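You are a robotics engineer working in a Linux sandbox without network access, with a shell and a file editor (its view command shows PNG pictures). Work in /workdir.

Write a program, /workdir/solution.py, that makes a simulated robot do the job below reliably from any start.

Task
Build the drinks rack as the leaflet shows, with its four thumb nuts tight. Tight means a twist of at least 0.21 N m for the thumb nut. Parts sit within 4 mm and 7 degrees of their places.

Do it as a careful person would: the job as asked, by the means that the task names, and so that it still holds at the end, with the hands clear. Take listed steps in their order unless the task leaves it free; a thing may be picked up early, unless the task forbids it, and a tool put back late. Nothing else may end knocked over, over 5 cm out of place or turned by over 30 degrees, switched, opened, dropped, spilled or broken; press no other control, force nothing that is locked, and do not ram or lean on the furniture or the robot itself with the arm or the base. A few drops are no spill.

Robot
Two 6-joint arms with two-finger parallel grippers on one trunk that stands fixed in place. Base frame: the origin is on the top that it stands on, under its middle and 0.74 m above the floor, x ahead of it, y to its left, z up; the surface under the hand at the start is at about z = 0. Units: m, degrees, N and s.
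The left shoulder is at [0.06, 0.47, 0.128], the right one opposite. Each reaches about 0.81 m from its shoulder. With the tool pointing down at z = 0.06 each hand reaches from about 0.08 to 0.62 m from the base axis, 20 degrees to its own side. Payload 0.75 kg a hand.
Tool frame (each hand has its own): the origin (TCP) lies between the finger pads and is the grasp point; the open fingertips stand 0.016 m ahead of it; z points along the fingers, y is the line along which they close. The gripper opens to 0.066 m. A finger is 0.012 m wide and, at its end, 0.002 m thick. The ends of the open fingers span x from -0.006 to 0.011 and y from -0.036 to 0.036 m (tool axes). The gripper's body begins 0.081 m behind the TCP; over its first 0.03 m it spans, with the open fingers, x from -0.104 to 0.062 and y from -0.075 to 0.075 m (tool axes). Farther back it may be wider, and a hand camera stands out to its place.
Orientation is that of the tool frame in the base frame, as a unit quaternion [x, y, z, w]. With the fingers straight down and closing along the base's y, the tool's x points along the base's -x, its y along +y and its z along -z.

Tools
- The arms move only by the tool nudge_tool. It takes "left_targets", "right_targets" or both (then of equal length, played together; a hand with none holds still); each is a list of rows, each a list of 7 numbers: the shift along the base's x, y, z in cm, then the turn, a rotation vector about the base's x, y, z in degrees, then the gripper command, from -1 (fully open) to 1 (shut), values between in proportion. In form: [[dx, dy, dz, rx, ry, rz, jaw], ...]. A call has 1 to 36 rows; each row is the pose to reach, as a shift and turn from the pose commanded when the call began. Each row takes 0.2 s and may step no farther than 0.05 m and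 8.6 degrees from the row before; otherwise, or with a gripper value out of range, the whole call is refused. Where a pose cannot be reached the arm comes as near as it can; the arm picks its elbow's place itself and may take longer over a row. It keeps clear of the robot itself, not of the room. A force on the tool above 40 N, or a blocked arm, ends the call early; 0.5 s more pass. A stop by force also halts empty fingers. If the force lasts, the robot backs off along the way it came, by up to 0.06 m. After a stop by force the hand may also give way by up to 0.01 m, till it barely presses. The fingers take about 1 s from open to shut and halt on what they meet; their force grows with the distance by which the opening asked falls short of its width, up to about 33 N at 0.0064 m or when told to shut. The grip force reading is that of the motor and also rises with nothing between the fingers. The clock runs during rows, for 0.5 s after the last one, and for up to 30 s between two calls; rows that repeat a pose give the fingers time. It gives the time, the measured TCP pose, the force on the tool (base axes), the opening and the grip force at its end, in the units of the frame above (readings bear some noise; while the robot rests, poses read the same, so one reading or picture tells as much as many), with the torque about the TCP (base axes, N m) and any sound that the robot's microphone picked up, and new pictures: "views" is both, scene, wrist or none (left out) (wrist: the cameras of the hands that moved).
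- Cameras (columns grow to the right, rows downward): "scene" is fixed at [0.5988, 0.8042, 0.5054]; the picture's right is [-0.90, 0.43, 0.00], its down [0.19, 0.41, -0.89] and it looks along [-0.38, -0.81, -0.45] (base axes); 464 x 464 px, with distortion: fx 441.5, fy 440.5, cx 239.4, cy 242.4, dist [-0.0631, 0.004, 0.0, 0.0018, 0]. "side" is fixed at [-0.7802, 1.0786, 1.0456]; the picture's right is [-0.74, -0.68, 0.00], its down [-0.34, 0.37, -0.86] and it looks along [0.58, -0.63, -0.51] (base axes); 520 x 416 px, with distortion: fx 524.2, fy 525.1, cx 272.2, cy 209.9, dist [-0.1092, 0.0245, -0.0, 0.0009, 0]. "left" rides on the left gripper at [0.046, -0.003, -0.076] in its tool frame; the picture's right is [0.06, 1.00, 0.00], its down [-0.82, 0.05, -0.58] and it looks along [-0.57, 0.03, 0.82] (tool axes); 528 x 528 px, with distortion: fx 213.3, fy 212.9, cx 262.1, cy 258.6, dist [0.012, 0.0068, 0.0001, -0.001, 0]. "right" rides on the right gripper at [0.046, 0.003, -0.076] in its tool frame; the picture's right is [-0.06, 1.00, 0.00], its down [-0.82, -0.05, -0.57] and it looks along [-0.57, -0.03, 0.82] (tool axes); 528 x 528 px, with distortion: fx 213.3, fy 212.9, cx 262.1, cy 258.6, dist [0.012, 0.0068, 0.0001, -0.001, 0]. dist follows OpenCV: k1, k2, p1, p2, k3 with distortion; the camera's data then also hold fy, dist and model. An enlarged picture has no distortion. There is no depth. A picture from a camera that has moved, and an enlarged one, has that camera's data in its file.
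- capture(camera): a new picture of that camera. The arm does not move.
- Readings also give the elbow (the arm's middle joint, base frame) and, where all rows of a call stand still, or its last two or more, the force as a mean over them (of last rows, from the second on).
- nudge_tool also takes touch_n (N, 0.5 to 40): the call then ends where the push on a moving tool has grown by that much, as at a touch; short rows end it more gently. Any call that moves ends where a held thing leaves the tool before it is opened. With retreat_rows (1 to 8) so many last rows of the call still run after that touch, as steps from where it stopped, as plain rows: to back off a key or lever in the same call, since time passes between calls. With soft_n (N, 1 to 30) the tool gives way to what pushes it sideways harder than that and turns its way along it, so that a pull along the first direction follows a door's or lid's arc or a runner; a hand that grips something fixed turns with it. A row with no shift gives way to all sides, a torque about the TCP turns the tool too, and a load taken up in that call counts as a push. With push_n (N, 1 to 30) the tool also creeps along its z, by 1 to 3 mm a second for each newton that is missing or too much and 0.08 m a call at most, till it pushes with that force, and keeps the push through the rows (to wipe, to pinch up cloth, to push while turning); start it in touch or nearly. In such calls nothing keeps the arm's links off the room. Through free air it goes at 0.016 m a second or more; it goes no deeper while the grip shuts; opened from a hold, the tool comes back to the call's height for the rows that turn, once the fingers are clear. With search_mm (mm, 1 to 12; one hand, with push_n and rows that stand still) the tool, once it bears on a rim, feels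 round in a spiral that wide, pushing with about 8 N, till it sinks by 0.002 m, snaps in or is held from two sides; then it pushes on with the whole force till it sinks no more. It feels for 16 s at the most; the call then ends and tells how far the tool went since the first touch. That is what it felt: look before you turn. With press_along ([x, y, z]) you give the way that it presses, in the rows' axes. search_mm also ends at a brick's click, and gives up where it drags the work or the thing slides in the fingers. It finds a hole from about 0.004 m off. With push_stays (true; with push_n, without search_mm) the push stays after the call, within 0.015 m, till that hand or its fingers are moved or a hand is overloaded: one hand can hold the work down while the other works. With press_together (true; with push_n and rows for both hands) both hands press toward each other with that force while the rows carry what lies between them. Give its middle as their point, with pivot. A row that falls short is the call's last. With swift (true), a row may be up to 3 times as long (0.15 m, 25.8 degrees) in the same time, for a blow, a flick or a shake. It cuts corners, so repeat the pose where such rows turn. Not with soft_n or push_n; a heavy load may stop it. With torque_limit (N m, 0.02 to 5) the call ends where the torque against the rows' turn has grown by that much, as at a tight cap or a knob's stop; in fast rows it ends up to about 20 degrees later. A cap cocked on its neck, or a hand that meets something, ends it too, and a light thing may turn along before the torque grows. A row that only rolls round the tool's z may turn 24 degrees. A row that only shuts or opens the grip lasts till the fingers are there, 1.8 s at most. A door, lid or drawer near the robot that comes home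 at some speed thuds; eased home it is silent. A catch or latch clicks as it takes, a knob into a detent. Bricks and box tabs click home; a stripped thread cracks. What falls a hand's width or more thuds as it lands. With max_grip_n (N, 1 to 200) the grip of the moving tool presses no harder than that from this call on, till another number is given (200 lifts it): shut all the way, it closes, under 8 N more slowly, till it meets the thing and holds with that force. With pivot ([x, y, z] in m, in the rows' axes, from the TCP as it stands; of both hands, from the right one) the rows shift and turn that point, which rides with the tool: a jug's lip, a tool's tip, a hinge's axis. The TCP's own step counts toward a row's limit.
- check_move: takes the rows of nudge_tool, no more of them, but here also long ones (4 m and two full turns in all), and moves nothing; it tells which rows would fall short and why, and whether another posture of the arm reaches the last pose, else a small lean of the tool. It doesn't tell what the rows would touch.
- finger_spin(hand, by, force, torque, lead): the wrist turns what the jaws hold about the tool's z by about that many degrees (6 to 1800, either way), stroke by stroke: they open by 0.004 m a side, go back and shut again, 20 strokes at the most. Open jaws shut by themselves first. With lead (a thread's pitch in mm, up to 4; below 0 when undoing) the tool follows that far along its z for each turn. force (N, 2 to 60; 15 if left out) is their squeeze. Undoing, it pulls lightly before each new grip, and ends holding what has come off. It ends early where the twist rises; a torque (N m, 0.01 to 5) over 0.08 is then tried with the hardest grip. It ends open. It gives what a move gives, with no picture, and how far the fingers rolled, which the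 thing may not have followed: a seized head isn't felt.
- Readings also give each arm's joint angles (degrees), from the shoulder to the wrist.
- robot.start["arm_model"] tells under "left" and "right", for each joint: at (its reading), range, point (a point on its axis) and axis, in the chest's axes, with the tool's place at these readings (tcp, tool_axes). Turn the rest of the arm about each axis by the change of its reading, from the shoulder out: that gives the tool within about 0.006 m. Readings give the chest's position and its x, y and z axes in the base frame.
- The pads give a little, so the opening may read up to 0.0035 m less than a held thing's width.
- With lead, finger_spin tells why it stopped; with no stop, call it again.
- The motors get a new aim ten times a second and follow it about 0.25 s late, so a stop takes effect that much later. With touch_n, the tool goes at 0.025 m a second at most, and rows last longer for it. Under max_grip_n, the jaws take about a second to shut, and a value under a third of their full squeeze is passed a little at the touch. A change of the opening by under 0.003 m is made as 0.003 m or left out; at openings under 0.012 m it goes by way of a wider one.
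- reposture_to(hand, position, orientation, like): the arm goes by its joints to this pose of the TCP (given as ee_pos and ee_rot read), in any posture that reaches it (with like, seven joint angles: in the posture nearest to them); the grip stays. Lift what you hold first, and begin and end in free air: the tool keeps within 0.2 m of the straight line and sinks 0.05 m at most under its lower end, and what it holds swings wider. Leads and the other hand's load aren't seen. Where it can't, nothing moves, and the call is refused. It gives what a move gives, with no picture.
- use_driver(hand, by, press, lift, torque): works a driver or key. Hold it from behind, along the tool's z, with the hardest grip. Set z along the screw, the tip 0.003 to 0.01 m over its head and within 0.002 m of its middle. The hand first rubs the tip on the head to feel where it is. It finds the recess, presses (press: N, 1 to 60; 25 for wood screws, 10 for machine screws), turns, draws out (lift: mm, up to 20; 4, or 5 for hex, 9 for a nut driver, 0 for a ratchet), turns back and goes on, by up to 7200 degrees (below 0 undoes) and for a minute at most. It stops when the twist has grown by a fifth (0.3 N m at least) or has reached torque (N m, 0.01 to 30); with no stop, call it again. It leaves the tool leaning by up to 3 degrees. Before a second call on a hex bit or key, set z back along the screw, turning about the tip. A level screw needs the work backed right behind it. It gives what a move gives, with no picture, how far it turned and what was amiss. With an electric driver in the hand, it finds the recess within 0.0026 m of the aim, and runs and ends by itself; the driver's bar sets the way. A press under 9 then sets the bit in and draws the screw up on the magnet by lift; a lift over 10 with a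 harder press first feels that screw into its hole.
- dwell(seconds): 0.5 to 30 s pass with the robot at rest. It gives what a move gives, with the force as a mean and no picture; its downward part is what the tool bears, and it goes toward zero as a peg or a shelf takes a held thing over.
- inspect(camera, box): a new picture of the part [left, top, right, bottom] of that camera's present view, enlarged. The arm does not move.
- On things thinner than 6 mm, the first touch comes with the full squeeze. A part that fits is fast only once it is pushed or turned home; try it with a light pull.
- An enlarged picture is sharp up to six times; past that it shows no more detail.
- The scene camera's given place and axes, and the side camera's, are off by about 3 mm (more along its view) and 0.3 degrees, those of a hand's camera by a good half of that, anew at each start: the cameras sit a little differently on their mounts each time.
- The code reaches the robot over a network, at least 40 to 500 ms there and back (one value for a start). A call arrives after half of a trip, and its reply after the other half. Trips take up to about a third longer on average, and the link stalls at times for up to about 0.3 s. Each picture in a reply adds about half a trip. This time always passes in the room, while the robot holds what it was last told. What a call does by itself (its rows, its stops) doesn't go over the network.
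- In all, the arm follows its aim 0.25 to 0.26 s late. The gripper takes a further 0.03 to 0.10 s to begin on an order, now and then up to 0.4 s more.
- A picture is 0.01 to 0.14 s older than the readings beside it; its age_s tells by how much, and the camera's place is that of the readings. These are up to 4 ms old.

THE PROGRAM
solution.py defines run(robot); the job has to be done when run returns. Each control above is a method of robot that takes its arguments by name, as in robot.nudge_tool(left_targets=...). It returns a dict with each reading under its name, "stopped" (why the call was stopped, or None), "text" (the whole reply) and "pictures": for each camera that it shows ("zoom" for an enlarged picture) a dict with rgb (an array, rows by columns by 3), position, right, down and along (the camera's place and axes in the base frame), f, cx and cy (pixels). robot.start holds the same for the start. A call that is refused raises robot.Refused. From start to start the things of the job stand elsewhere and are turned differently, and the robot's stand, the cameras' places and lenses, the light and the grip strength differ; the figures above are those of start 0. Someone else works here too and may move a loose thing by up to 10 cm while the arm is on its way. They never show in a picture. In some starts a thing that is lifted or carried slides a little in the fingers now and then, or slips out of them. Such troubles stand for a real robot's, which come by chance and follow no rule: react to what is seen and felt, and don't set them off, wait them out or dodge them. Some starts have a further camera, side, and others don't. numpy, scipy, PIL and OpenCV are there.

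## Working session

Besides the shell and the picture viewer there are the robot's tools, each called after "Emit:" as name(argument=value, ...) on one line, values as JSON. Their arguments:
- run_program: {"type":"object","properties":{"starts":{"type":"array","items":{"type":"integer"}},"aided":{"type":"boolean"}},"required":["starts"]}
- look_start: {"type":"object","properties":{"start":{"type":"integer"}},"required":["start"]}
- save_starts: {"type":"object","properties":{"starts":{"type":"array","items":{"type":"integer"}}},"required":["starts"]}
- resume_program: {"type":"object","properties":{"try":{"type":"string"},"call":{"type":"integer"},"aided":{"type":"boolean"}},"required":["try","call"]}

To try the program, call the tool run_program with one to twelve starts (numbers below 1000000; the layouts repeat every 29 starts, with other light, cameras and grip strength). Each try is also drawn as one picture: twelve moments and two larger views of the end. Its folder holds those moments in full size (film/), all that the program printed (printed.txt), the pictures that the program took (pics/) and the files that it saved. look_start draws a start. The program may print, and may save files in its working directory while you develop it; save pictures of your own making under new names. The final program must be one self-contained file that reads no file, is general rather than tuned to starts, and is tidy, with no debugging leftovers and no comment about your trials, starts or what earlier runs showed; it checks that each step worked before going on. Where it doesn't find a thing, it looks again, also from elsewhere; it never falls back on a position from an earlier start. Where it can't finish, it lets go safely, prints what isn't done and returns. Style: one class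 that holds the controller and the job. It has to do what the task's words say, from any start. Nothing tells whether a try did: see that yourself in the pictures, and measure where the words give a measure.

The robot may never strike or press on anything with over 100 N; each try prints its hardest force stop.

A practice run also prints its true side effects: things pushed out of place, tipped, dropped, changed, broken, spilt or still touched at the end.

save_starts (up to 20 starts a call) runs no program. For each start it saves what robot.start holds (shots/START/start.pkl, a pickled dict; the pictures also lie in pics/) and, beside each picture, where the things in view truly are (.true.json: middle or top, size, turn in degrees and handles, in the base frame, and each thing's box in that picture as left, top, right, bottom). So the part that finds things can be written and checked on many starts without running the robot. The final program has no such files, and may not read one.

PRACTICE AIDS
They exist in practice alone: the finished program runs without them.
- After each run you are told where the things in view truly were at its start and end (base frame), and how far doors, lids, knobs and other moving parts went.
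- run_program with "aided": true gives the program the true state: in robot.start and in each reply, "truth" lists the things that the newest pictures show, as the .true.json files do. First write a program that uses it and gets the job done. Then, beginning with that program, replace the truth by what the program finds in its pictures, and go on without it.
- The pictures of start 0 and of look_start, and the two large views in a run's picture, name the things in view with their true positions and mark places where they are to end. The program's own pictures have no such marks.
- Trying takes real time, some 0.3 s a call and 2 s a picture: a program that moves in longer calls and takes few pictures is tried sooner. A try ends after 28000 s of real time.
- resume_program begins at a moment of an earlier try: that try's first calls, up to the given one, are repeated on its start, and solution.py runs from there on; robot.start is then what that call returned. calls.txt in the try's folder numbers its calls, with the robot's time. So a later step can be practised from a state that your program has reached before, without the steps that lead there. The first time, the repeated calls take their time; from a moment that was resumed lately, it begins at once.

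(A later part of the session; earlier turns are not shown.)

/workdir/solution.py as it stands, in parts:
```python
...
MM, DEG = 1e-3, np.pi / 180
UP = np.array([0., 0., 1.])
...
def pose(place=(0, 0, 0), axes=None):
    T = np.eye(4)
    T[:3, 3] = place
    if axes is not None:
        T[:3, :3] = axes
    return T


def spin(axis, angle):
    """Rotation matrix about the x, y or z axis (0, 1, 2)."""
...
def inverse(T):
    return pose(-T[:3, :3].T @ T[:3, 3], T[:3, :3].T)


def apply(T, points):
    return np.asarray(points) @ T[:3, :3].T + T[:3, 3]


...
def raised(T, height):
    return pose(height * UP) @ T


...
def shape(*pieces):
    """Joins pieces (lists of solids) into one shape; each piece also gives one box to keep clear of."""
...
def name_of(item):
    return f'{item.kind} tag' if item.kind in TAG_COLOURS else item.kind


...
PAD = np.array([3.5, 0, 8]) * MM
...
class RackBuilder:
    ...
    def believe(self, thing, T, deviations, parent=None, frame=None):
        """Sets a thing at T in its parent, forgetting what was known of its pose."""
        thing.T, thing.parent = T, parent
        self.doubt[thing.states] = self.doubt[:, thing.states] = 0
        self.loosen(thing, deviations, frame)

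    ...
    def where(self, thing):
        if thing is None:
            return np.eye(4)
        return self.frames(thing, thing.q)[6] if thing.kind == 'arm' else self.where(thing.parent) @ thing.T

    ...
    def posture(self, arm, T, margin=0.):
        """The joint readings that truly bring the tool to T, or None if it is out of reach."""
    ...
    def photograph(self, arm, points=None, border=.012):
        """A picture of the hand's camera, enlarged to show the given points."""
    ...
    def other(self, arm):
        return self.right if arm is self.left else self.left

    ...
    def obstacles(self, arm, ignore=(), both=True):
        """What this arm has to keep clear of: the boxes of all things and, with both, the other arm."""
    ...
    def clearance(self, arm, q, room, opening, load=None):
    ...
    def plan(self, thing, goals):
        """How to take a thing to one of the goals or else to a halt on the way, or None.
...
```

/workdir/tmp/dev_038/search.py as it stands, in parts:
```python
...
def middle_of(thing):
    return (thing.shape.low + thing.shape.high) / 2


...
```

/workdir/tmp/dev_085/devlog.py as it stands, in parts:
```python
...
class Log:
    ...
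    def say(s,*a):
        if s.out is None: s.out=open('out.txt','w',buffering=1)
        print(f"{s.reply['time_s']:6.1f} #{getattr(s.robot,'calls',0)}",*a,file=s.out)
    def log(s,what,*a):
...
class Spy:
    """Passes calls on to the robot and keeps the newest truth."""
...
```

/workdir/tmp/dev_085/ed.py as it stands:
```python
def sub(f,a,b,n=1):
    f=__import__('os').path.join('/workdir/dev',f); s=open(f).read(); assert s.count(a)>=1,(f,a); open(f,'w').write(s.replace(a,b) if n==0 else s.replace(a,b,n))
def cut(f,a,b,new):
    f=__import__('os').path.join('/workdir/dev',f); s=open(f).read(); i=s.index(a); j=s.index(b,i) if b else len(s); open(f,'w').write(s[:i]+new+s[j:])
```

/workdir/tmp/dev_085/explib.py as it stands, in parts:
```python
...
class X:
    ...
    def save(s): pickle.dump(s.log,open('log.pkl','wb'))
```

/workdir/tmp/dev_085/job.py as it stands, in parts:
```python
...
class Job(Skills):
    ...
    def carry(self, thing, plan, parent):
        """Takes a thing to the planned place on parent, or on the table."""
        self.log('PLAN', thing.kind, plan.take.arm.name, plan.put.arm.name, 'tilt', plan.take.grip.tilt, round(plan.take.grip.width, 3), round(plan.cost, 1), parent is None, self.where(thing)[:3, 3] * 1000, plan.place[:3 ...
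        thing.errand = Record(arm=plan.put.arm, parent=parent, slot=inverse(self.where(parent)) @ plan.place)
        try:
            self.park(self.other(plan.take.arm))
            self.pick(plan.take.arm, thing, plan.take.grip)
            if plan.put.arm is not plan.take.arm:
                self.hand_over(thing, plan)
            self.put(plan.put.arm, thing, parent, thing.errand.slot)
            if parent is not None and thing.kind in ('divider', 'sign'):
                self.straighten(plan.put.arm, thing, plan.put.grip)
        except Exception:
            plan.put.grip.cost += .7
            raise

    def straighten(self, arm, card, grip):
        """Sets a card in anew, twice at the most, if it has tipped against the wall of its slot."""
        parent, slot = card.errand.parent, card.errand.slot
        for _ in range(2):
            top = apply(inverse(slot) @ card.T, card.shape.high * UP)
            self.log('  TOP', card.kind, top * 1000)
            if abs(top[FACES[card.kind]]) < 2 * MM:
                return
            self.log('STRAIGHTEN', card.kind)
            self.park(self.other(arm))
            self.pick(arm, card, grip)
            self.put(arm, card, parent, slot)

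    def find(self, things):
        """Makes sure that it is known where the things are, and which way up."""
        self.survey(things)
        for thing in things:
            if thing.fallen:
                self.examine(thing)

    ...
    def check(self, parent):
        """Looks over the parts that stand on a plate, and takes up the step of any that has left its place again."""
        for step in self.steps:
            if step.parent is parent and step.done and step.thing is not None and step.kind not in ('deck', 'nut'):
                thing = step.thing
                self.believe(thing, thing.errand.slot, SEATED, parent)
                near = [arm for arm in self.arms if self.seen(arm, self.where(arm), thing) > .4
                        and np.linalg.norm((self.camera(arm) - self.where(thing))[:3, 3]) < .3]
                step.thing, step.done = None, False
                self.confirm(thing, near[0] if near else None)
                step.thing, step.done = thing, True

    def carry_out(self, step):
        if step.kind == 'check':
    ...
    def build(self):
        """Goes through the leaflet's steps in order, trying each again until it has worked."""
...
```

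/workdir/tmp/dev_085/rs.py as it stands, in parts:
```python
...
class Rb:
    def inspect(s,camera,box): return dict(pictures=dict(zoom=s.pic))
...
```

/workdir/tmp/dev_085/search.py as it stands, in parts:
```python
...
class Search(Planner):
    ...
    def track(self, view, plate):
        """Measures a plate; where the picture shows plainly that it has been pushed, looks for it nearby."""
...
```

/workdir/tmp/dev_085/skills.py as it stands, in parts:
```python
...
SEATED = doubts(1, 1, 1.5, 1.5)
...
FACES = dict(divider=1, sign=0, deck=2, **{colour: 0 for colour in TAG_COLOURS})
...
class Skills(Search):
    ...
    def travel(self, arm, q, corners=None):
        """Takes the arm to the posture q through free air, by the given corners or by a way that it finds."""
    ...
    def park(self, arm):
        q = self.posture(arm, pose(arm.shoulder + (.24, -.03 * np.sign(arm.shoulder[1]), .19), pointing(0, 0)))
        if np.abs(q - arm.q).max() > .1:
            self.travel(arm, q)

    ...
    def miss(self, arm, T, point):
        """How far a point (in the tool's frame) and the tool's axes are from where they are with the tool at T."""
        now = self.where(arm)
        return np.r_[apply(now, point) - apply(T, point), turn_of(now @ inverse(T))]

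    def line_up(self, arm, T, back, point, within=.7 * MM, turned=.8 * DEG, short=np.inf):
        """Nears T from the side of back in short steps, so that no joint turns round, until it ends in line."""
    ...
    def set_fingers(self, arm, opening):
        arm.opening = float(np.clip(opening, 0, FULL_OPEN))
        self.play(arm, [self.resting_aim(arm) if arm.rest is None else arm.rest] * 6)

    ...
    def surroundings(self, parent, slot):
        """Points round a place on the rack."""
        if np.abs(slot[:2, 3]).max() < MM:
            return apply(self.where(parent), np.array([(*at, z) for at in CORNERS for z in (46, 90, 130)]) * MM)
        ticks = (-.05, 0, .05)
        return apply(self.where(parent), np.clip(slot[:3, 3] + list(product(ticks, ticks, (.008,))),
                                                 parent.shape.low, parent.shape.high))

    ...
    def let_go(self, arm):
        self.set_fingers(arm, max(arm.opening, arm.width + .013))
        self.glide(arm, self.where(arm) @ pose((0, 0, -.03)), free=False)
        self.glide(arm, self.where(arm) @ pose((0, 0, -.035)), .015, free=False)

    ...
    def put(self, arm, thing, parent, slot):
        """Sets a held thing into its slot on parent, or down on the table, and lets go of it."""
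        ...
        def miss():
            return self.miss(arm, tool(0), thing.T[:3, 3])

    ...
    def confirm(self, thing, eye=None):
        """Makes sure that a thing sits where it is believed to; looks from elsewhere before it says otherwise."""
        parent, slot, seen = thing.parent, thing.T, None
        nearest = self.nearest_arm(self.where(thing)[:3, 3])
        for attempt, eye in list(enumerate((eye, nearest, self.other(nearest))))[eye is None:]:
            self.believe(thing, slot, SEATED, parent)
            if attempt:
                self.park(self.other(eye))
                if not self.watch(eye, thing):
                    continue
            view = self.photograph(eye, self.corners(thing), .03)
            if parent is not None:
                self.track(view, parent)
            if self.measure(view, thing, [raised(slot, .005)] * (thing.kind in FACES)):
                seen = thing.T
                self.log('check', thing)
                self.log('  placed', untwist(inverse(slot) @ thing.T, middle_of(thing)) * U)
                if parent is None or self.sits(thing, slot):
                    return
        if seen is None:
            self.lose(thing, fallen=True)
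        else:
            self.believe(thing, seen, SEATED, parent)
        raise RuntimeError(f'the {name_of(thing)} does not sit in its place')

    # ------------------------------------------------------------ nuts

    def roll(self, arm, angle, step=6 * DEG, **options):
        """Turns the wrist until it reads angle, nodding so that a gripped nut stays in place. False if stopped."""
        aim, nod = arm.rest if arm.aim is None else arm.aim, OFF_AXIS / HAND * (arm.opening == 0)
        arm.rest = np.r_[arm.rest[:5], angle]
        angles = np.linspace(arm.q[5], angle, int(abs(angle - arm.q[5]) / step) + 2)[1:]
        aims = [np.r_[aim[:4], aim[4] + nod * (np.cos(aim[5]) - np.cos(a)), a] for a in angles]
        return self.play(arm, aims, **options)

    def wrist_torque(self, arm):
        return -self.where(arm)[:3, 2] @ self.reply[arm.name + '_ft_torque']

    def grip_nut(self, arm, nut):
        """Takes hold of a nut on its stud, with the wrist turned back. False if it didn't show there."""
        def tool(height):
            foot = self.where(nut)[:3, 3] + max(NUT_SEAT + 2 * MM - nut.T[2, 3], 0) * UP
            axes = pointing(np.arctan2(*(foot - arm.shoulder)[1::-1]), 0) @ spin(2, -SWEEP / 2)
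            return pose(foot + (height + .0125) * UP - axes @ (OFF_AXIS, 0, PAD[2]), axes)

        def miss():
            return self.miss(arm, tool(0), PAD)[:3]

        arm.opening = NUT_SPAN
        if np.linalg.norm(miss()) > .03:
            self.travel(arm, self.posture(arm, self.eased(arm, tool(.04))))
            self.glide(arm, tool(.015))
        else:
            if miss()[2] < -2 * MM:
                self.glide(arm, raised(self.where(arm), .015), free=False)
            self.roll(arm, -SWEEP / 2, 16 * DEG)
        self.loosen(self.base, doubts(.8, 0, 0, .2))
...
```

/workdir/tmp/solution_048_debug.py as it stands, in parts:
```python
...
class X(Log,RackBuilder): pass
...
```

View /workdir/tmp/t.png

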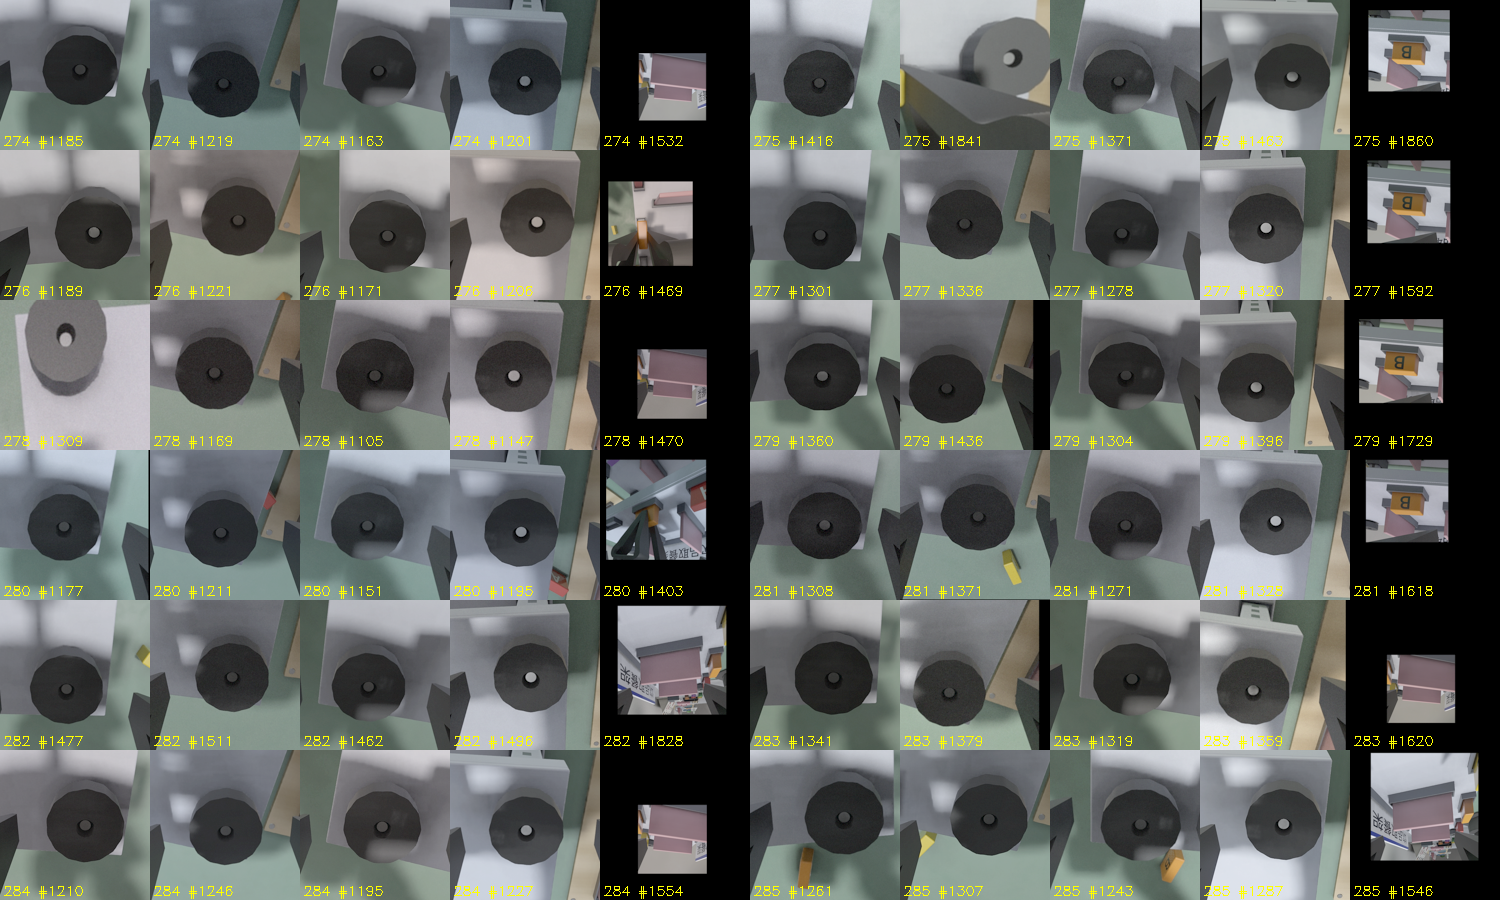

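```bash
cd /workdir; (timeout 500 python3 tmp/lean2.py 087_start274 .361 -.014 130 > tmp/la.txt &  timeout 500 python3 tmp/lean2.py 087_start275 .361 -.014 150 > tmp/lb.txt; wait); grep sign tmp/la.txt | cut -c1-125; grep sign tmp/lb.txt | cut -c1-125
```

```text
274 1253 deck 0.74  | sign    s 0.74 n 264 lean   1.4                                                                    
274 1265 deck 0.62  | sign    s 0.76 n 178 lean  -1.0                                                                    
274 1267 deck 0.52  | sign    s 0.78 n 129 lean  -2.2                                                                    
274 1271 deck 0.89  | sign    s 0.99 n 249 lean   4.5                                                                    
274 1274 deck 0.61  | sign    s 0.86 n 303 lean   6.1                                                                    
274 1287 deck 0.67  | sign    s 0.73 n 173 lean   1.2                                                                    
274 1289 deck 0.75  | sign    s 0.77 n 265 lean   1.6                                                                    
274 1297 deck 0.62  | sign    s 0.75 n 177 lean  -0.9                                                                    
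274 1298 deck 0.83  | sign    s 0.72 n 284 lean  -1.6                                                                    
274 1299 deck 0.62  | sign    s 0.80 n 169 lean  -1.1                                                                    
274 1304 deck 0.85  | sign    s 0.99 n 253 lean   3.4                                                                    
274 1307 deck 0.65  | sign    s 0.87 n 350 lean   4.6                                                                    
274 1320 deck 0.70  | sign    s 0.75 n 171 lean   0.5                                                                    
274 1335 deck 0.64  | sign    s 0.75 n  63 lean  -0.6                                                                    
274 1336 deck 0.84  | sign    s 0.72 n 281 lean  -0.0                                                                    
274 1341 deck 0.89  | sign    s 0.99 n 249 lean   5.4                                                                    
274 1357 deck 0.73  | sign    s 0.97 n 291 lean   6.4                                                                    
274 1361 deck 0.73  | sign    s 0.97 n 291 lean   6.4                                                                    
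274 1369 deck 0.67  | sign    s 0.97 n 292 lean   6.5                                                                    
274 1375 deck 0.85  | sign    s 0.96 n 330 lean   6.3 | divider s 0.90 n 173 lean  -0.2                                  
274 1390 deck 0.82  | sign    s 0.98 n 220 lean   6.1 | divider s 0.78 n 174 lean   0.4                                  
274 1394 deck 0.81  | sign    s 0.95 n 218 lean   6.1 | divider s 0.79 n 179 lean   0.4                                  
274 1407 deck 0.82  | sign    s 0.94 n 217 lean   6.2 | divider s 0.81 n 194 lean   0.2                                  
274 1412 deck 0.79  | sign    s 0.99 n 148 lean   6.4 | divider s 0.85 n 149 lean   0.6 | divider s 0.72 n 143 lean  -0.3
274 1429 deck 0.79  | sign    s 0.99 n 110 lean   4.4 | divider s 0.90 n 115 lean   0.3                                  
274 1433 deck 0.79  | sign    s 0.99 n 106 lean   4.3 | divider s 0.91 n 115 lean   0.2                                  
274 1450 deck 0.71  | sign    s 1.00 n  43 lean   4.7 | divider s 0.93 n 115 lean   0.5                                  
274 1468 deck 0.77  | sign    s 0.74 n 191 lean   5.5 | divider s 0.82 n 134 lean  -0.5                                  
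274 1472 deck 0.74  | sign    s 0.77 n 123 lean   5.3 | divider s 0.90 n 134 lean  -0.5                                  
274 1506 deck 0.71  | sign    s 0.99 n 106 lean   4.9                                   | divider s 0.97 n 115 lean  -0.3
274 1510 deck 0.72  | sign    s 0.99 n 106 lean   5.1                                   | divider s 0.97 n 115 lean  -0.3
274 1523 deck 0.60  | sign    s 1.00 n  26 lean   4.9                                   | divider s 0.99 n 115 lean  -0.2
274 1526 deck 0.85  | sign    s 0.99 n 248 lean   5.1 | divider s 0.85 n 130 lean   1.0 | divider s 0.86 n 120 lean  -0.6
274 1527 deck 0.77  | sign    s 0.88 n 145 lean   4.5 | divider s 0.79 n 180 lean   1.6                                  
274 1531 deck 0.77  | sign    s 0.75 n 228 lean   5.7 | divider s 0.76 n 151 lean  -0.5                                  
274 1532 deck 0.76  | sign    s 0.92 n 136 lean   5.4 | divider s 0.87 n 191 lean  -0.9 | divider s 0.90 n  69 lean  -3.3
275 1441 deck 0.49  | sign    s 0.77 n 100 lean -17.1                                                                    
275 1537 deck 0.57  | sign    s 0.72 n 265 lean   8.1                                                                    
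275 1558 deck 0.82  | sign    s 0.76 n 283 lean  -0.1                                                                    
275 1563 deck 0.83  | sign    s 1.00 n 260 lean  -3.8                                                                    
275 1566 deck 0.59  | sign    s 0.93 n 269 lean  -1.7                                                                    
275 1598 deck 0.84  | sign    s 0.75 n 285 lean  -1.2                                                                    
275 1603 deck 0.90  | sign    s 1.00 n 257 lean  -0.8                                                                    
275 1620 deck 0.76  | sign    s 0.97 n 223 lean   0.1                                                                    
275 1624 deck 0.75  | sign    s 0.97 n 223 lean   0.0                                                                    
275 1636 deck 0.74  | sign    s 0.97 n 224 lean   0.1 | divider s 0.77 n 145 lean   1.7                                  
275 1641 deck 0.85  | sign    s 0.94 n 261 lean   0.0 | divider s 0.93 n 168 lean  -0.3                                  
275 1656 deck 0.75  | sign    s 0.98 n 244 lean  -0.3 | divider s 0.80 n 171 lean   0.2                                  
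275 1660 deck 0.76  | sign    s 0.98 n 240 lean  -0.3 | divider s 0.83 n 183 lean   0.2                                  
275 1669 deck 0.79  | sign    s 0.95 n 244 lean  -0.3 | divider s 0.83 n 192 lean  -0.1                                  
275 1674 deck 0.76  | sign    s 0.96 n 187 lean  -0.2 | divider s 0.88 n 157 lean   0.2 | divider s 0.75 n 148 lean  -6.2
275 1677 deck 0.60  | sign    s 0.83 n 221 lean  -0.5                                   | divider s 0.72 n 155 lean  -6.0
275 1689 deck 0.83  | sign    s 0.98 n 220 lean   6.1 | divider s 0.85 n 178 lean   0.3                                  
275 1693 deck 0.82  | sign    s 0.94 n 219 lean   6.2 | divider s 0.82 n 187 lean   0.3                                  
275 1709 deck 0.83  | sign    s 0.94 n 218 lean   6.2 | divider s 0.87 n 195 lean   0.0                                  
275 1715 deck 0.78  | sign    s 0.99 n 148 lean   6.4 | divider s 0.85 n 152 lean   0.4 | divider s 0.77 n 142 lean  -0.3
275 1733 deck 0.78  | sign    s 0.78 n  60 lean   4.7 | divider s 0.86 n 119 lean   1.1                                  
275 1737 deck 0.73  | sign    s 0.72 n  61 lean   4.7 | divider s 0.85 n 120 lean   0.9                                  
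275 1767 deck 0.77  | sign    s 0.93 n 159 lean   5.2 | divider s 0.85 n 134 lean  -0.5                                  
275 1771 deck 0.74  | sign    s 0.94 n 109 lean   4.9 | divider s 0.84 n 135 lean  -0.4                                  
275 1848 deck 0.78  | sign    s 0.96 n 243 lean   6.1                                   | divider s 0.92 n  99 lean  -1.5
275 1852 deck 0.79  | sign    s 0.99 n 251 lean   4.8 | divider s 0.86 n 122 lean   0.8 | divider s 0.91 n 116 lean  -0.4
275 1853 deck 0.82  | sign    s 0.86 n 147 lean   4.4 | divider s 0.76 n 170 lean   1.4                                  
275 1856 deck 0.71  | sign    s 0.74 n 235 lean   4.7                                   | divider s 0.77 n 153 lean   2.4
```

```bash
cd /workdir/dev; grep -n "def track" -A22 search.py; python3 - <<'E'
from ed import sub
sub('job.py','''        thing.errand = Record(arm=plan.put.arm, parent=parent, slot=inverse(self.where(parent)) @ plan.place)
''','''        thing.errand = Record(arm=plan.put.arm, grip=plan.put.grip, parent=parent, nips=0,
                              slot=inverse(self.where(parent)) @ plan.place)
''')
s=open('job.py').read()
a=s.index("    def straighten"); b=s.index("    def find(")
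open('job.py','w').write(s[:a]+s[b:])
sub('job.py','''            if parent is not None and thing.kind in ('divider', 'sign'):
                self.straighten(plan.put.arm, thing, plan.put.grip)
''','''            self.straighten(thing)
''')
sub('job.py','''                step.thing, step.done = thing, True
''','''                step.thing, step.done = thing, True
                self.straighten(thing)
''')
sub('skills.py','''        raise RuntimeError(f'the {name_of(thing)} does not sit in its place')
''','''        raise RuntimeError(f'the {name_of(thing)} does not sit in its place')

    def nip(self, card, slot):
        """Shuts the fingers for a moment on a card's top edge where that belongs, if there is room for the hand."""
        arm, grip, parent = card.errand.arm, card.errand.grip, card.parent
        tool = slot @ raised(grip.T, card.shape.high[2] - .006 - apply(grip.T, PAD)[2])
        postures = [self.posture(arm, self.where(parent) @ tool @ pose((0, 0, -back))) for back in (0, .03)]
        room, opening = self.obstacles(arm, [card], both=False), grip.width + .022
        if all(q is not None and self.clearance(arm, q, room, opening) > 0 for q in postures):
            self.log('NIP', card.kind, arm.name, grip.tilt)
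            self.park(self.other(arm))
            arm.opening = opening
            self.travel(arm, postures[1])
            self.track(self.photograph(arm, self.surroundings(parent, slot), .03), parent)
            T = self.where(parent) @ tool
            self.line_up(arm, T, -T[:3, 2], PAD)
            self.set_fingers(arm, 0)
            self.log('  nipped', arm.width, self.miss(arm, T, PAD) * U)
            self.let_go(arm)
            self.believe(card, slot, SEATED, parent)
            self.confirm(card)

    def straighten(self, thing):
        """Rights a divider or the sign if it has tipped against the wall of its slot."""
        errand = thing.errand
        while thing.kind in ('divider', 'sign') and thing.parent is not None and errand.nips < 4:
            top = apply(inverse(errand.slot) @ thing.T, thing.shape.high * UP)
            self.log('  TOP', thing.kind, top * 1000)
            if abs(top[FACES[thing.kind]]) < 2 * MM:
                return
            errand.nips += 1
            self.nip(thing, errand.slot)
''')
E
cd ..; cat > tmp/tail_nip.py <<'E'
def run(robot):
    s=X(Spy(robot)); s.save_fits=False
    def true(th):
        c=apply(s.where(th),middle_of(th)); tr=[t for t in s.robot.truth if th.kind in t['name']]
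        return min(tr,key=lambda t:np.linalg.norm(np.array(t['centre'])-c))['tilt'] if tr else None
    def top(th): return round(apply(inverse(th.errand.slot)@th.T,th.shape.high*UP)[FACES[th.kind]]*1000,1)
    try:
        s.build()
        cards=[t for t in s.things if t.parent is s.deck and t.kind in('sign','divider')]
        for side in (1,-1):
            line=[]
            for c in cards:
                s.say('TIPPING',c.kind,side); c.errand.nips=0
                try: s.nip(c,c.errand.slot@pose(axes=spin(1-FACES[c.kind],side*5.6*DEG)))
                except RuntimeError as e: print('tip',e)
                line.append((c.kind,true(c),float(top(c))))
            print('tipped',line); s.say('CHECKING')
            s.steps[-1].done=False; s.build()
            s.robot.inspect(camera='scene',box=[0,0,464,464])
            print('after',[(c.kind,true(c),float(top(c)),c.errand.nips) for c in cards])
    except Exception: s.say(traceback.format_exc()); print(traceback.format_exc()); s.save()
E
python3 dev/build.py final; python3 dev/lint.py solution.py | grep -v "np.log\|U, _\|U @"; awk 'length>120' solution.py; python3 dev/build.py debug tmp/tail_nip.py; grep -h "TOP" runs/081*/out.txt | awk '{print $4,$5,$6,$7,$8}' | head -70
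```

```text
329:    def track(self, view, plate):
330-        """Measures a plate; where the picture shows plainly that it has been pushed, looks for it nearby."""
331-        whole = plate.parent or plate
332-        if whole is not plate:
333-            self.measure(view, whole, least=.5, count=60)
334-        if self.measure(view, plate, count=60) or not plate.astray:
335-            return
336-        self.loosen(whole, doubts(7, 0, 0, 2.5))
337-        guesses = [whole.T @ pose((x, y, 0), spin(2, yaw * DEG))
338-                   for x, y, yaw in product((0, -.022, .022), (0, -.022, .022), (0, -7, 7))]
339-        self.log('ASTRAY', plate.kind)
340-        wide = self.photograph(view.arm)
341-        if not (self.measure(wide, whole, least=.5, count=100)
342-                or self.measure(wide, whole, guesses[1:], least=.55, count=100, enough=.65)):
343-            raise RuntimeError(f'the {plate.kind} is not where it was')
344-        self.measure(view, plate, count=60)
345-
346-    def look_round(self, arm):
347-        """Gives a wide picture, after dropping what has gone from its place and finding what stands elsewhere."""
348-        if not arm.fingers_seen:
349-            arm.fingers_seen = self.measure(self.photograph(arm, self.corners(arm)), arm, least=.75)
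350-        view = self.photograph(arm)
351-        plates = (self.base, self.deck, self.tray)
unread attrs []
divider [-0.23 0.04 50.08] 
divider [-0.15 -0.16 49.87] 
sign [-0.17 0.04 59.76] 
divider [-0.36 -0.85 51.86] 
divider [-0.26 -0.8 49.53] 
divider [ 0.16 0.3 49.97]
divider [-0.22 0.18 49.8 ]
sign [-0.15 -0.45 59.76] 
divider [-0.45 0.81 53.18] 
divider [-0.37 -0.71 49.7 ]
divider [ 0.44 -0.2 49.93]
divider [-0.38 0.59 52.14] 
sign [-0.12 -0.08 59.89] 
divider [-0.47 -0.28 49.77] 
divider [ 0.18 -0.35 49.71]
divider [ 0.49 0.66 49.98]
divider [ 0.01 0.3 49.85]
sign [ 0.43 0.46 59.7
divider [ 0.04 0.32 49.63]
divider [-0.32 -0.86 49.54] 
divider [ 0.46 0.16 50.02]
divider [ 0.25 0.36 49.93]
sign [-0.04 -0.37 59.86] 
divider [ 0.08 -0.14 49.9
divider [-0.24 -1.06 49.32] 
divider [ 0.64 0.24 50.05]
divider [ 0.06 0.97 52.4
sign [-0.25 0.31 59.76] 
divider [-0.49 -1.12 50.96] 
divider [-0.26 -0.78 49.45] 
divider [-0.42 -1.89 48.69] 
divider [ 0.29 -0.16 49.73]
sign [ 0.14 -0.46 59.71]
divider [ 0.01 0.01 49.93]
divider [-0.28 -0.79 49.52] 
divider [ 0.45 0.4 50.04]
divider [-0.17 -0.41 49.61] 
sign [ 0.2 -0.28 59.72]
divider [-0.07 0.17 49.82] 
divider [-0.33 -0.84 49.5 ]
```

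Emit:
run_program(starts=[274,276,282,283], aided=true)

```text
start 274: the program ran to its end; ended at 2610 s after 1631 calls; force stops 0; side effects: none; picture: runs/088_start274/film.png
truly, at the start (base frame, m): upper deck middle [0.365, 0.28, 0.015], turned 0.0 degrees; rack post middle [0.495, -0.253, 0.091], turned -90.0 degrees; bay divider middle [0.295, -0.262, 0.033], turned -90.0 degrees; rack post middle [0.495, -0.311, 0.091], turned -90.0 degrees; bay divider middle [0.295, -0.314, 0.033], turned -90.0 degrees; rack post middle [0.495, -0.369, 0.091], turned -90.0 degrees; bay divider middle [0.295, -0.366, 0.033], turned -90.0 degrees; rack post middle [0.495, -0.427, 0.091], turned -90.0 degrees; bay divider middle [0.295, -0.418, 0.033], turned -90.0 degrees; red bay tag middle [0.146, 0.105, 0.015], turned 108.0 degrees; orange bay tag middle [0.154, 0.004, 0.015], turned 1.0 degrees; yellow bay tag middle [0.191, -0.319, 0.015], turned 177.0 degrees; green bay tag middle [0.24, 0.055, 0.015], turned 12.0 degrees; blue bay tag middle [0.492, -0.176, 0.015], turned -45.0 degrees; purple bay tag middle [0.189, -0.111, 0.015], turned 37.0 degrees; drinks sign middle [0.405, -0.34, 0.038], turned -90.0 degrees
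truly, at the end (base frame, m): upper deck middle [0.361, -0.014, 0.169], turned -90.0 degrees; rack post middle [0.304, 0.13, 0.101], turned -1.0 degrees; bay divider middle [0.363, 0.027, 0.197], turned 90.0 degrees; rack post middle [0.416, 0.13, 0.101], turned 88.0 degrees; bay divider middle [0.362, -0.058, 0.197], turned -90.0 degrees; rack post middle [0.304, -0.16, 0.101], turned -2.0 degrees; bay divider middle [0.362, -0.058, 0.043], turned -90.0 degrees; rack post middle [0.416, -0.16, 0.101], turned -91.0 degrees; bay divider middle [0.362, 0.028, 0.043], turned -90.0 degrees; red bay tag middle [0.298, 0.073, 0.187], turned 90.0 degrees; orange bay tag middle [0.297, -0.014, 0.187], turned 90.0 degrees; yellow bay tag middle [0.297, -0.1, 0.187], turned -90.0 degrees; green bay tag middle [0.296, 0.072, 0.033], turned -90.0 degrees; blue bay tag middle [0.296, -0.015, 0.033], turned 90.0 degrees; purple bay tag middle [0.297, -0.101, 0.033], turned 90.0 degrees; drinks sign middle [0.425, -0.014, 0.202], turned -90.0 degrees
A thumb nut is tight: it bears 0.41 N m.
A thumb nut is tight: it bears 0.42 N m.
A thumb nut is tight: it bears 0.44 N m.
A thumb nut is tight: it bears 0.41 N m.
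A thumb nut is tight: it bears 0.44 N m.
A thumb nut is tight: it bears 0.44 N m.
A thumb nut is tight: it bears 0.41 N m.
A thumb nut is tight: it bears 0.41 N m.
The rack is built.
tipped [('divider', 0, -0.4), ('divider', 7, -5.1), ('sign', 7, 6.1)]
The rack is built.
after [('divider', 0, -1.0, 0), ('divider', 0, -0.7, 1), ('sign', 0, 0.2, 1)]
tipped [('divider', 7, 4.2), ('divider', 0, -0.7), ('sign', 5, -5.0)]
The rack is built.
after [('divider', 7, 1.0, 0), ('divider', 0, -0.7, 0), ('sign', 0, 0.4, 1)]

start 276: the program ran to its end; ended at 2707 s after 1639 calls; force stops 0; side effects: none; picture: runs/088_start276/film.png
truly, at the start (base frame, m): upper deck middle [0.321, 0.239, 0.015], turned 0.0 degrees; rack post middle [0.445, -0.303, 0.091], turned -90.0 degrees; bay divider middle [0.245, -0.312, 0.033], turned -90.0 degrees; rack post middle [0.445, -0.361, 0.091], turned -90.0 degrees; bay divider middle [0.245, -0.364, 0.033], turned -90.0 degrees; rack post middle [0.445, -0.419, 0.091], turned -90.0 degrees; bay divider middle [0.245, -0.416, 0.033], turned -90.0 degrees; rack post middle [0.445, -0.477, 0.091], turned -90.0 degrees; bay divider middle [0.245, -0.468, 0.033], turned -90.0 degrees; red bay tag middle [0.108, 0.027, 0.015], turned -92.0 degrees; orange bay tag middle [0.084, -0.312, 0.015], turned 161.0 degrees; yellow bay tag middle [0.127, -0.078, 0.015], turned -87.0 degrees; green bay tag middle [0.189, -0.086, 0.015], turned -104.0 degrees; blue bay tag middle [0.195, 0.07, 0.015], turned 59.0 degrees; purple bay tag middle [0.435, -0.239, 0.015], turned -102.0 degrees; drinks sign middle [0.355, -0.39, 0.038], turned -90.0 degrees
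truly, at the end (base frame, m): upper deck middle [0.311, -0.065, 0.169], turned -90.0 degrees; rack post middle [0.254, -0.21, 0.101], turned -2.0 degrees; bay divider middle [0.313, -0.105, 0.197], turned -90.0 degrees; rack post middle [0.366, -0.21, 0.101], turned -90.0 degrees; bay divider middle [0.313, -0.022, 0.197], turned -90.0 degrees; rack post middle [0.254, 0.081, 0.101], turned 0.0 degrees; bay divider middle [0.311, -0.108, 0.043], turned -90.0 degrees; rack post middle [0.366, 0.08, 0.101], turned -1.0 degrees; bay divider middle [0.311, -0.022, 0.043], turned -90.0 degrees; red bay tag middle [0.248, 0.022, 0.187], turned -90.0 degrees; orange bay tag middle [0.248, -0.065, 0.187], turned -90.0 degrees; yellow bay tag middle [0.248, -0.151, 0.187], turned -90.0 degrees; green bay tag middle [0.246, 0.022, 0.033], turned -90.0 degrees; blue bay tag middle [0.246, -0.064, 0.033], turned 90.0 degrees; purple bay tag middle [0.246, -0.151, 0.033], turned -90.0 degrees; drinks sign middle [0.375, -0.065, 0.202], turned -90.0 degrees
A thumb nut is tight: it bears 0.41 N m.
A thumb nut is tight: it bears 0.45 N m.
A thumb nut is tight: it bears 0.41 N m.
Trying again: the nut is not where it was.
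A thumb nut is tight: it bears 0.42 N m.
A thumb nut is tight: it bears 0.42 N m.
A thumb nut is tight: it bears 0.43 N m.
A thumb nut is tight: it bears 0.41 N m.
A thumb nut is tight: it bears 0.47 N m.
Trying again: the arm was stopped on its way.
Trying again: the hand was stopped on its way.
The rack is built.
tipped [('divider', 7, -5.1), ('divider', 7, -8.8), ('sign', 0, -0.5)]
The rack is built.
after [('divider', 6, 2.3, 4), ('divider', 4, 1.4, 1), ('sign', 0, -0.6, 0)]
tipped [('divider', 7, 3.8), ('divider', 4, 1.4), ('sign', 7, -6.0)]
Trying again: the deck is not where it was.
The rack is built.
after [('divider', 7, 1.0, 0), ('divider', 0, 0.0, 1), ('sign', 0, 0.1, 2)]

start 282: the program ran to its end; ended at 3191 s after 1813 calls; force stops 0; side effects: none; picture: runs/088_start282/film.png
truly, at the start (base frame, m): upper deck middle [0.365, 0.23, 0.015], turned 0.0 degrees; rack post middle [0.495, -0.303, 0.091], turned -90.0 degrees; bay divider middle [0.295, -0.312, 0.033], turned -90.0 degrees; rack post middle [0.495, -0.361, 0.091], turned -90.0 degrees; bay divider middle [0.295, -0.364, 0.033], turned -90.0 degrees; rack post middle [0.495, -0.419, 0.091], turned -90.0 degrees; bay divider middle [0.295, -0.416, 0.033], turned -90.0 degrees; rack post middle [0.495, -0.477, 0.091], turned -90.0 degrees; bay divider middle [0.295, -0.468, 0.033], turned -90.0 degrees; red bay tag middle [0.218, -0.373, 0.015], turned 120.0 degrees; orange bay tag middle [0.075, -0.148, 0.015], turned 147.0 degrees; yellow bay tag middle [0.215, 0.121, 0.015], turned -29.0 degrees; green bay tag middle [0.117, 0.104, 0.015], turned 47.0 degrees; blue bay tag middle [0.093, -0.284, 0.015], turned -28.0 degrees; purple bay tag middle [0.451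, -0.257, 0.015], turned 42.0 degrees; drinks sign middle [0.405, -0.39, 0.038], turned -90.0 degrees
truly, at the end (base frame, m): upper deck middle [0.361, -0.064, 0.169], turned -90.0 degrees; rack post middle [0.416, 0.08, 0.101], turned -2.0 degrees; bay divider middle [0.363, -0.021, 0.197], turned -90.0 degrees; rack post middle [0.304, -0.21, 0.101], turned -91.0 degrees; bay divider middle [0.363, -0.105, 0.197], turned -90.0 degrees; rack post middle [0.416, -0.21, 0.101], turned -92.0 degrees; bay divider middle [0.362, -0.108, 0.043], turned -90.0 degrees; rack post middle [0.304, 0.08, 0.101], turned -1.0 degrees; bay divider middle [0.362, -0.021, 0.043], turned -90.0 degrees; red bay tag middle [0.298, 0.022, 0.187], turned -90.0 degrees; orange bay tag middle [0.298, -0.064, 0.187], turned 90.0 degrees; yellow bay tag middle [0.297, -0.15, 0.187], turned -90.0 degrees; green bay tag middle [0.297, 0.021, 0.033], turned 90.0 degrees; blue bay tag middle [0.297, -0.065, 0.033], turned -90.0 degrees; purple bay tag middle [0.297, -0.151, 0.033], turned -90.0 degrees; drinks sign middle [0.425, -0.065, 0.202], turned -90.0 degrees
Trying again: the deck does not sit in its place.
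A thumb nut is tight: it bears 0.40 N m.
A thumb nut is tight: it bears 0.42 N m.
Trying again: the nut slipped out of the fingers.
A thumb nut is tight: it bears 0.45 N m.
A thumb nut is tight: it bears 0.40 N m.
A thumb nut is tight: it bears 0.46 N m.
A thumb nut is tight: it bears 0.44 N m.
A thumb nut is tight: it bears 0.50 N m.
A thumb nut is tight: it bears 0.42 N m.
The rack is built.
tipped [('divider', 7, -4.7), ('divider', 7, -5.0), ('sign', 0, -0.2)]
The rack is built.
after [('divider', 0, 0.6, 1), ('divider', 0, 0.0, 1), ('sign', 0, -0.2, 0)]
tipped [('divider', 0, 0.6), ('divider', 7, 4.2), ('sign', 7, -5.9)]
The rack is built.
after [('divider', 0, 0.5, 0), ('divider', 7, 0.5, 0), ('sign', 0, -0.2, 1)]

start 283: the program ran to its end; ended at 2843 s after 1764 calls; force stops 0; side effects: none; picture: runs/088_start283/film.png
truly, at the start (base frame, m): upper deck middle [0.364, 0.296, 0.015], turned 3.0 degrees; rack post middle [0.445, -0.253, 0.091], turned -90.0 degrees; bay divider middle [0.245, -0.262, 0.033], turned -90.0 degrees; rack post middle [0.445, -0.311, 0.091], turned -90.0 degrees; bay divider middle [0.245, -0.314, 0.033], turned -90.0 degrees; rack post middle [0.445, -0.369, 0.091], turned -90.0 degrees; bay divider middle [0.245, -0.366, 0.033], turned -90.0 degrees; rack post middle [0.445, -0.427, 0.091], turned -90.0 degrees; bay divider middle [0.245, -0.418, 0.033], turned -90.0 degrees; red bay tag middle [0.431, 0.094, 0.015], turned 108.0 degrees; orange bay tag middle [0.085, 0.004, 0.015], turned 178.0 degrees; yellow bay tag middle [0.086, 0.16, 0.015], turned 126.0 degrees; green bay tag middle [0.115, -0.128, 0.015], turned -132.0 degrees; blue bay tag middle [0.015, -0.323, 0.015], turned -60.0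 degrees; purple bay tag middle [0.18, 0.041, 0.015], turned 110.0 degrees; drinks sign middle [0.355, -0.34, 0.038], turned -90.0 degrees
truly, at the end (base frame, m): upper deck middle [0.311, -0.014, 0.169], turned -90.0 degrees; rack post middle [0.366, 0.13, 0.101], turned -1.0 degrees; bay divider middle [0.313, 0.027, 0.197], turned -90.0 degrees; rack post middle [0.254, -0.16, 0.101], turned -2.0 degrees; bay divider middle [0.313, -0.057, 0.197], turned -90.0 degrees; rack post middle [0.254, 0.13, 0.101], turned -1.0 degrees; bay divider middle [0.312, -0.058, 0.043], turned -90.0 degrees; rack post middle [0.366, -0.16, 0.101], turned -92.0 degrees; bay divider middle [0.312, 0.028, 0.043], turned -90.0 degrees; red bay tag middle [0.249, 0.072, 0.187], turned 90.0 degrees; orange bay tag middle [0.249, -0.014, 0.187], turned -90.0 degrees; yellow bay tag middle [0.249, -0.1, 0.187], turned 90.0 degrees; green bay tag middle [0.247, 0.071, 0.033], turned -90.0 degrees; blue bay tag middle [0.247, -0.015, 0.033], turned -90.0 degrees; purple bay tag middle [0.247, -0.101, 0.033], turned 91.0 degrees; drinks sign middle [0.375, -0.013, 0.202], turned -90.0 degrees
A thumb nut is tight: it bears 0.40 N m.
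A thumb nut is tight: it bears 0.42 N m.
A thumb nut is tight: it bears 0.44 N m.
A thumb nut is tight: it bears 0.41 N m.
A thumb nut is tight: it bears 0.42 N m.
A thumb nut is tight: it bears 0.43 N m.
A thumb nut is tight: it bears 0.41 N m.
A thumb nut is tight: it bears 0.42 N m.
The rack is built.
tipped [('divider', 7, -4.4), ('divider', 7, -5.3), ('sign', 7, 5.6)]
The rack is built.
after [('divider', 7, -1.5, 0), ('divider', 0, -1.0, 1), ('sign', 0, -0.5, 1)]
tipped [('divider', 7, -1.5), ('divider', 7, 3.8), ('sign', 7, -8.4)]
Trying again: the deck is not where it was.
The rack is built.
after [('divider', 7, -1.6, 0), ('divider', 0, -1.8, 1), ('sign', 0, -0.3, 1)]
```

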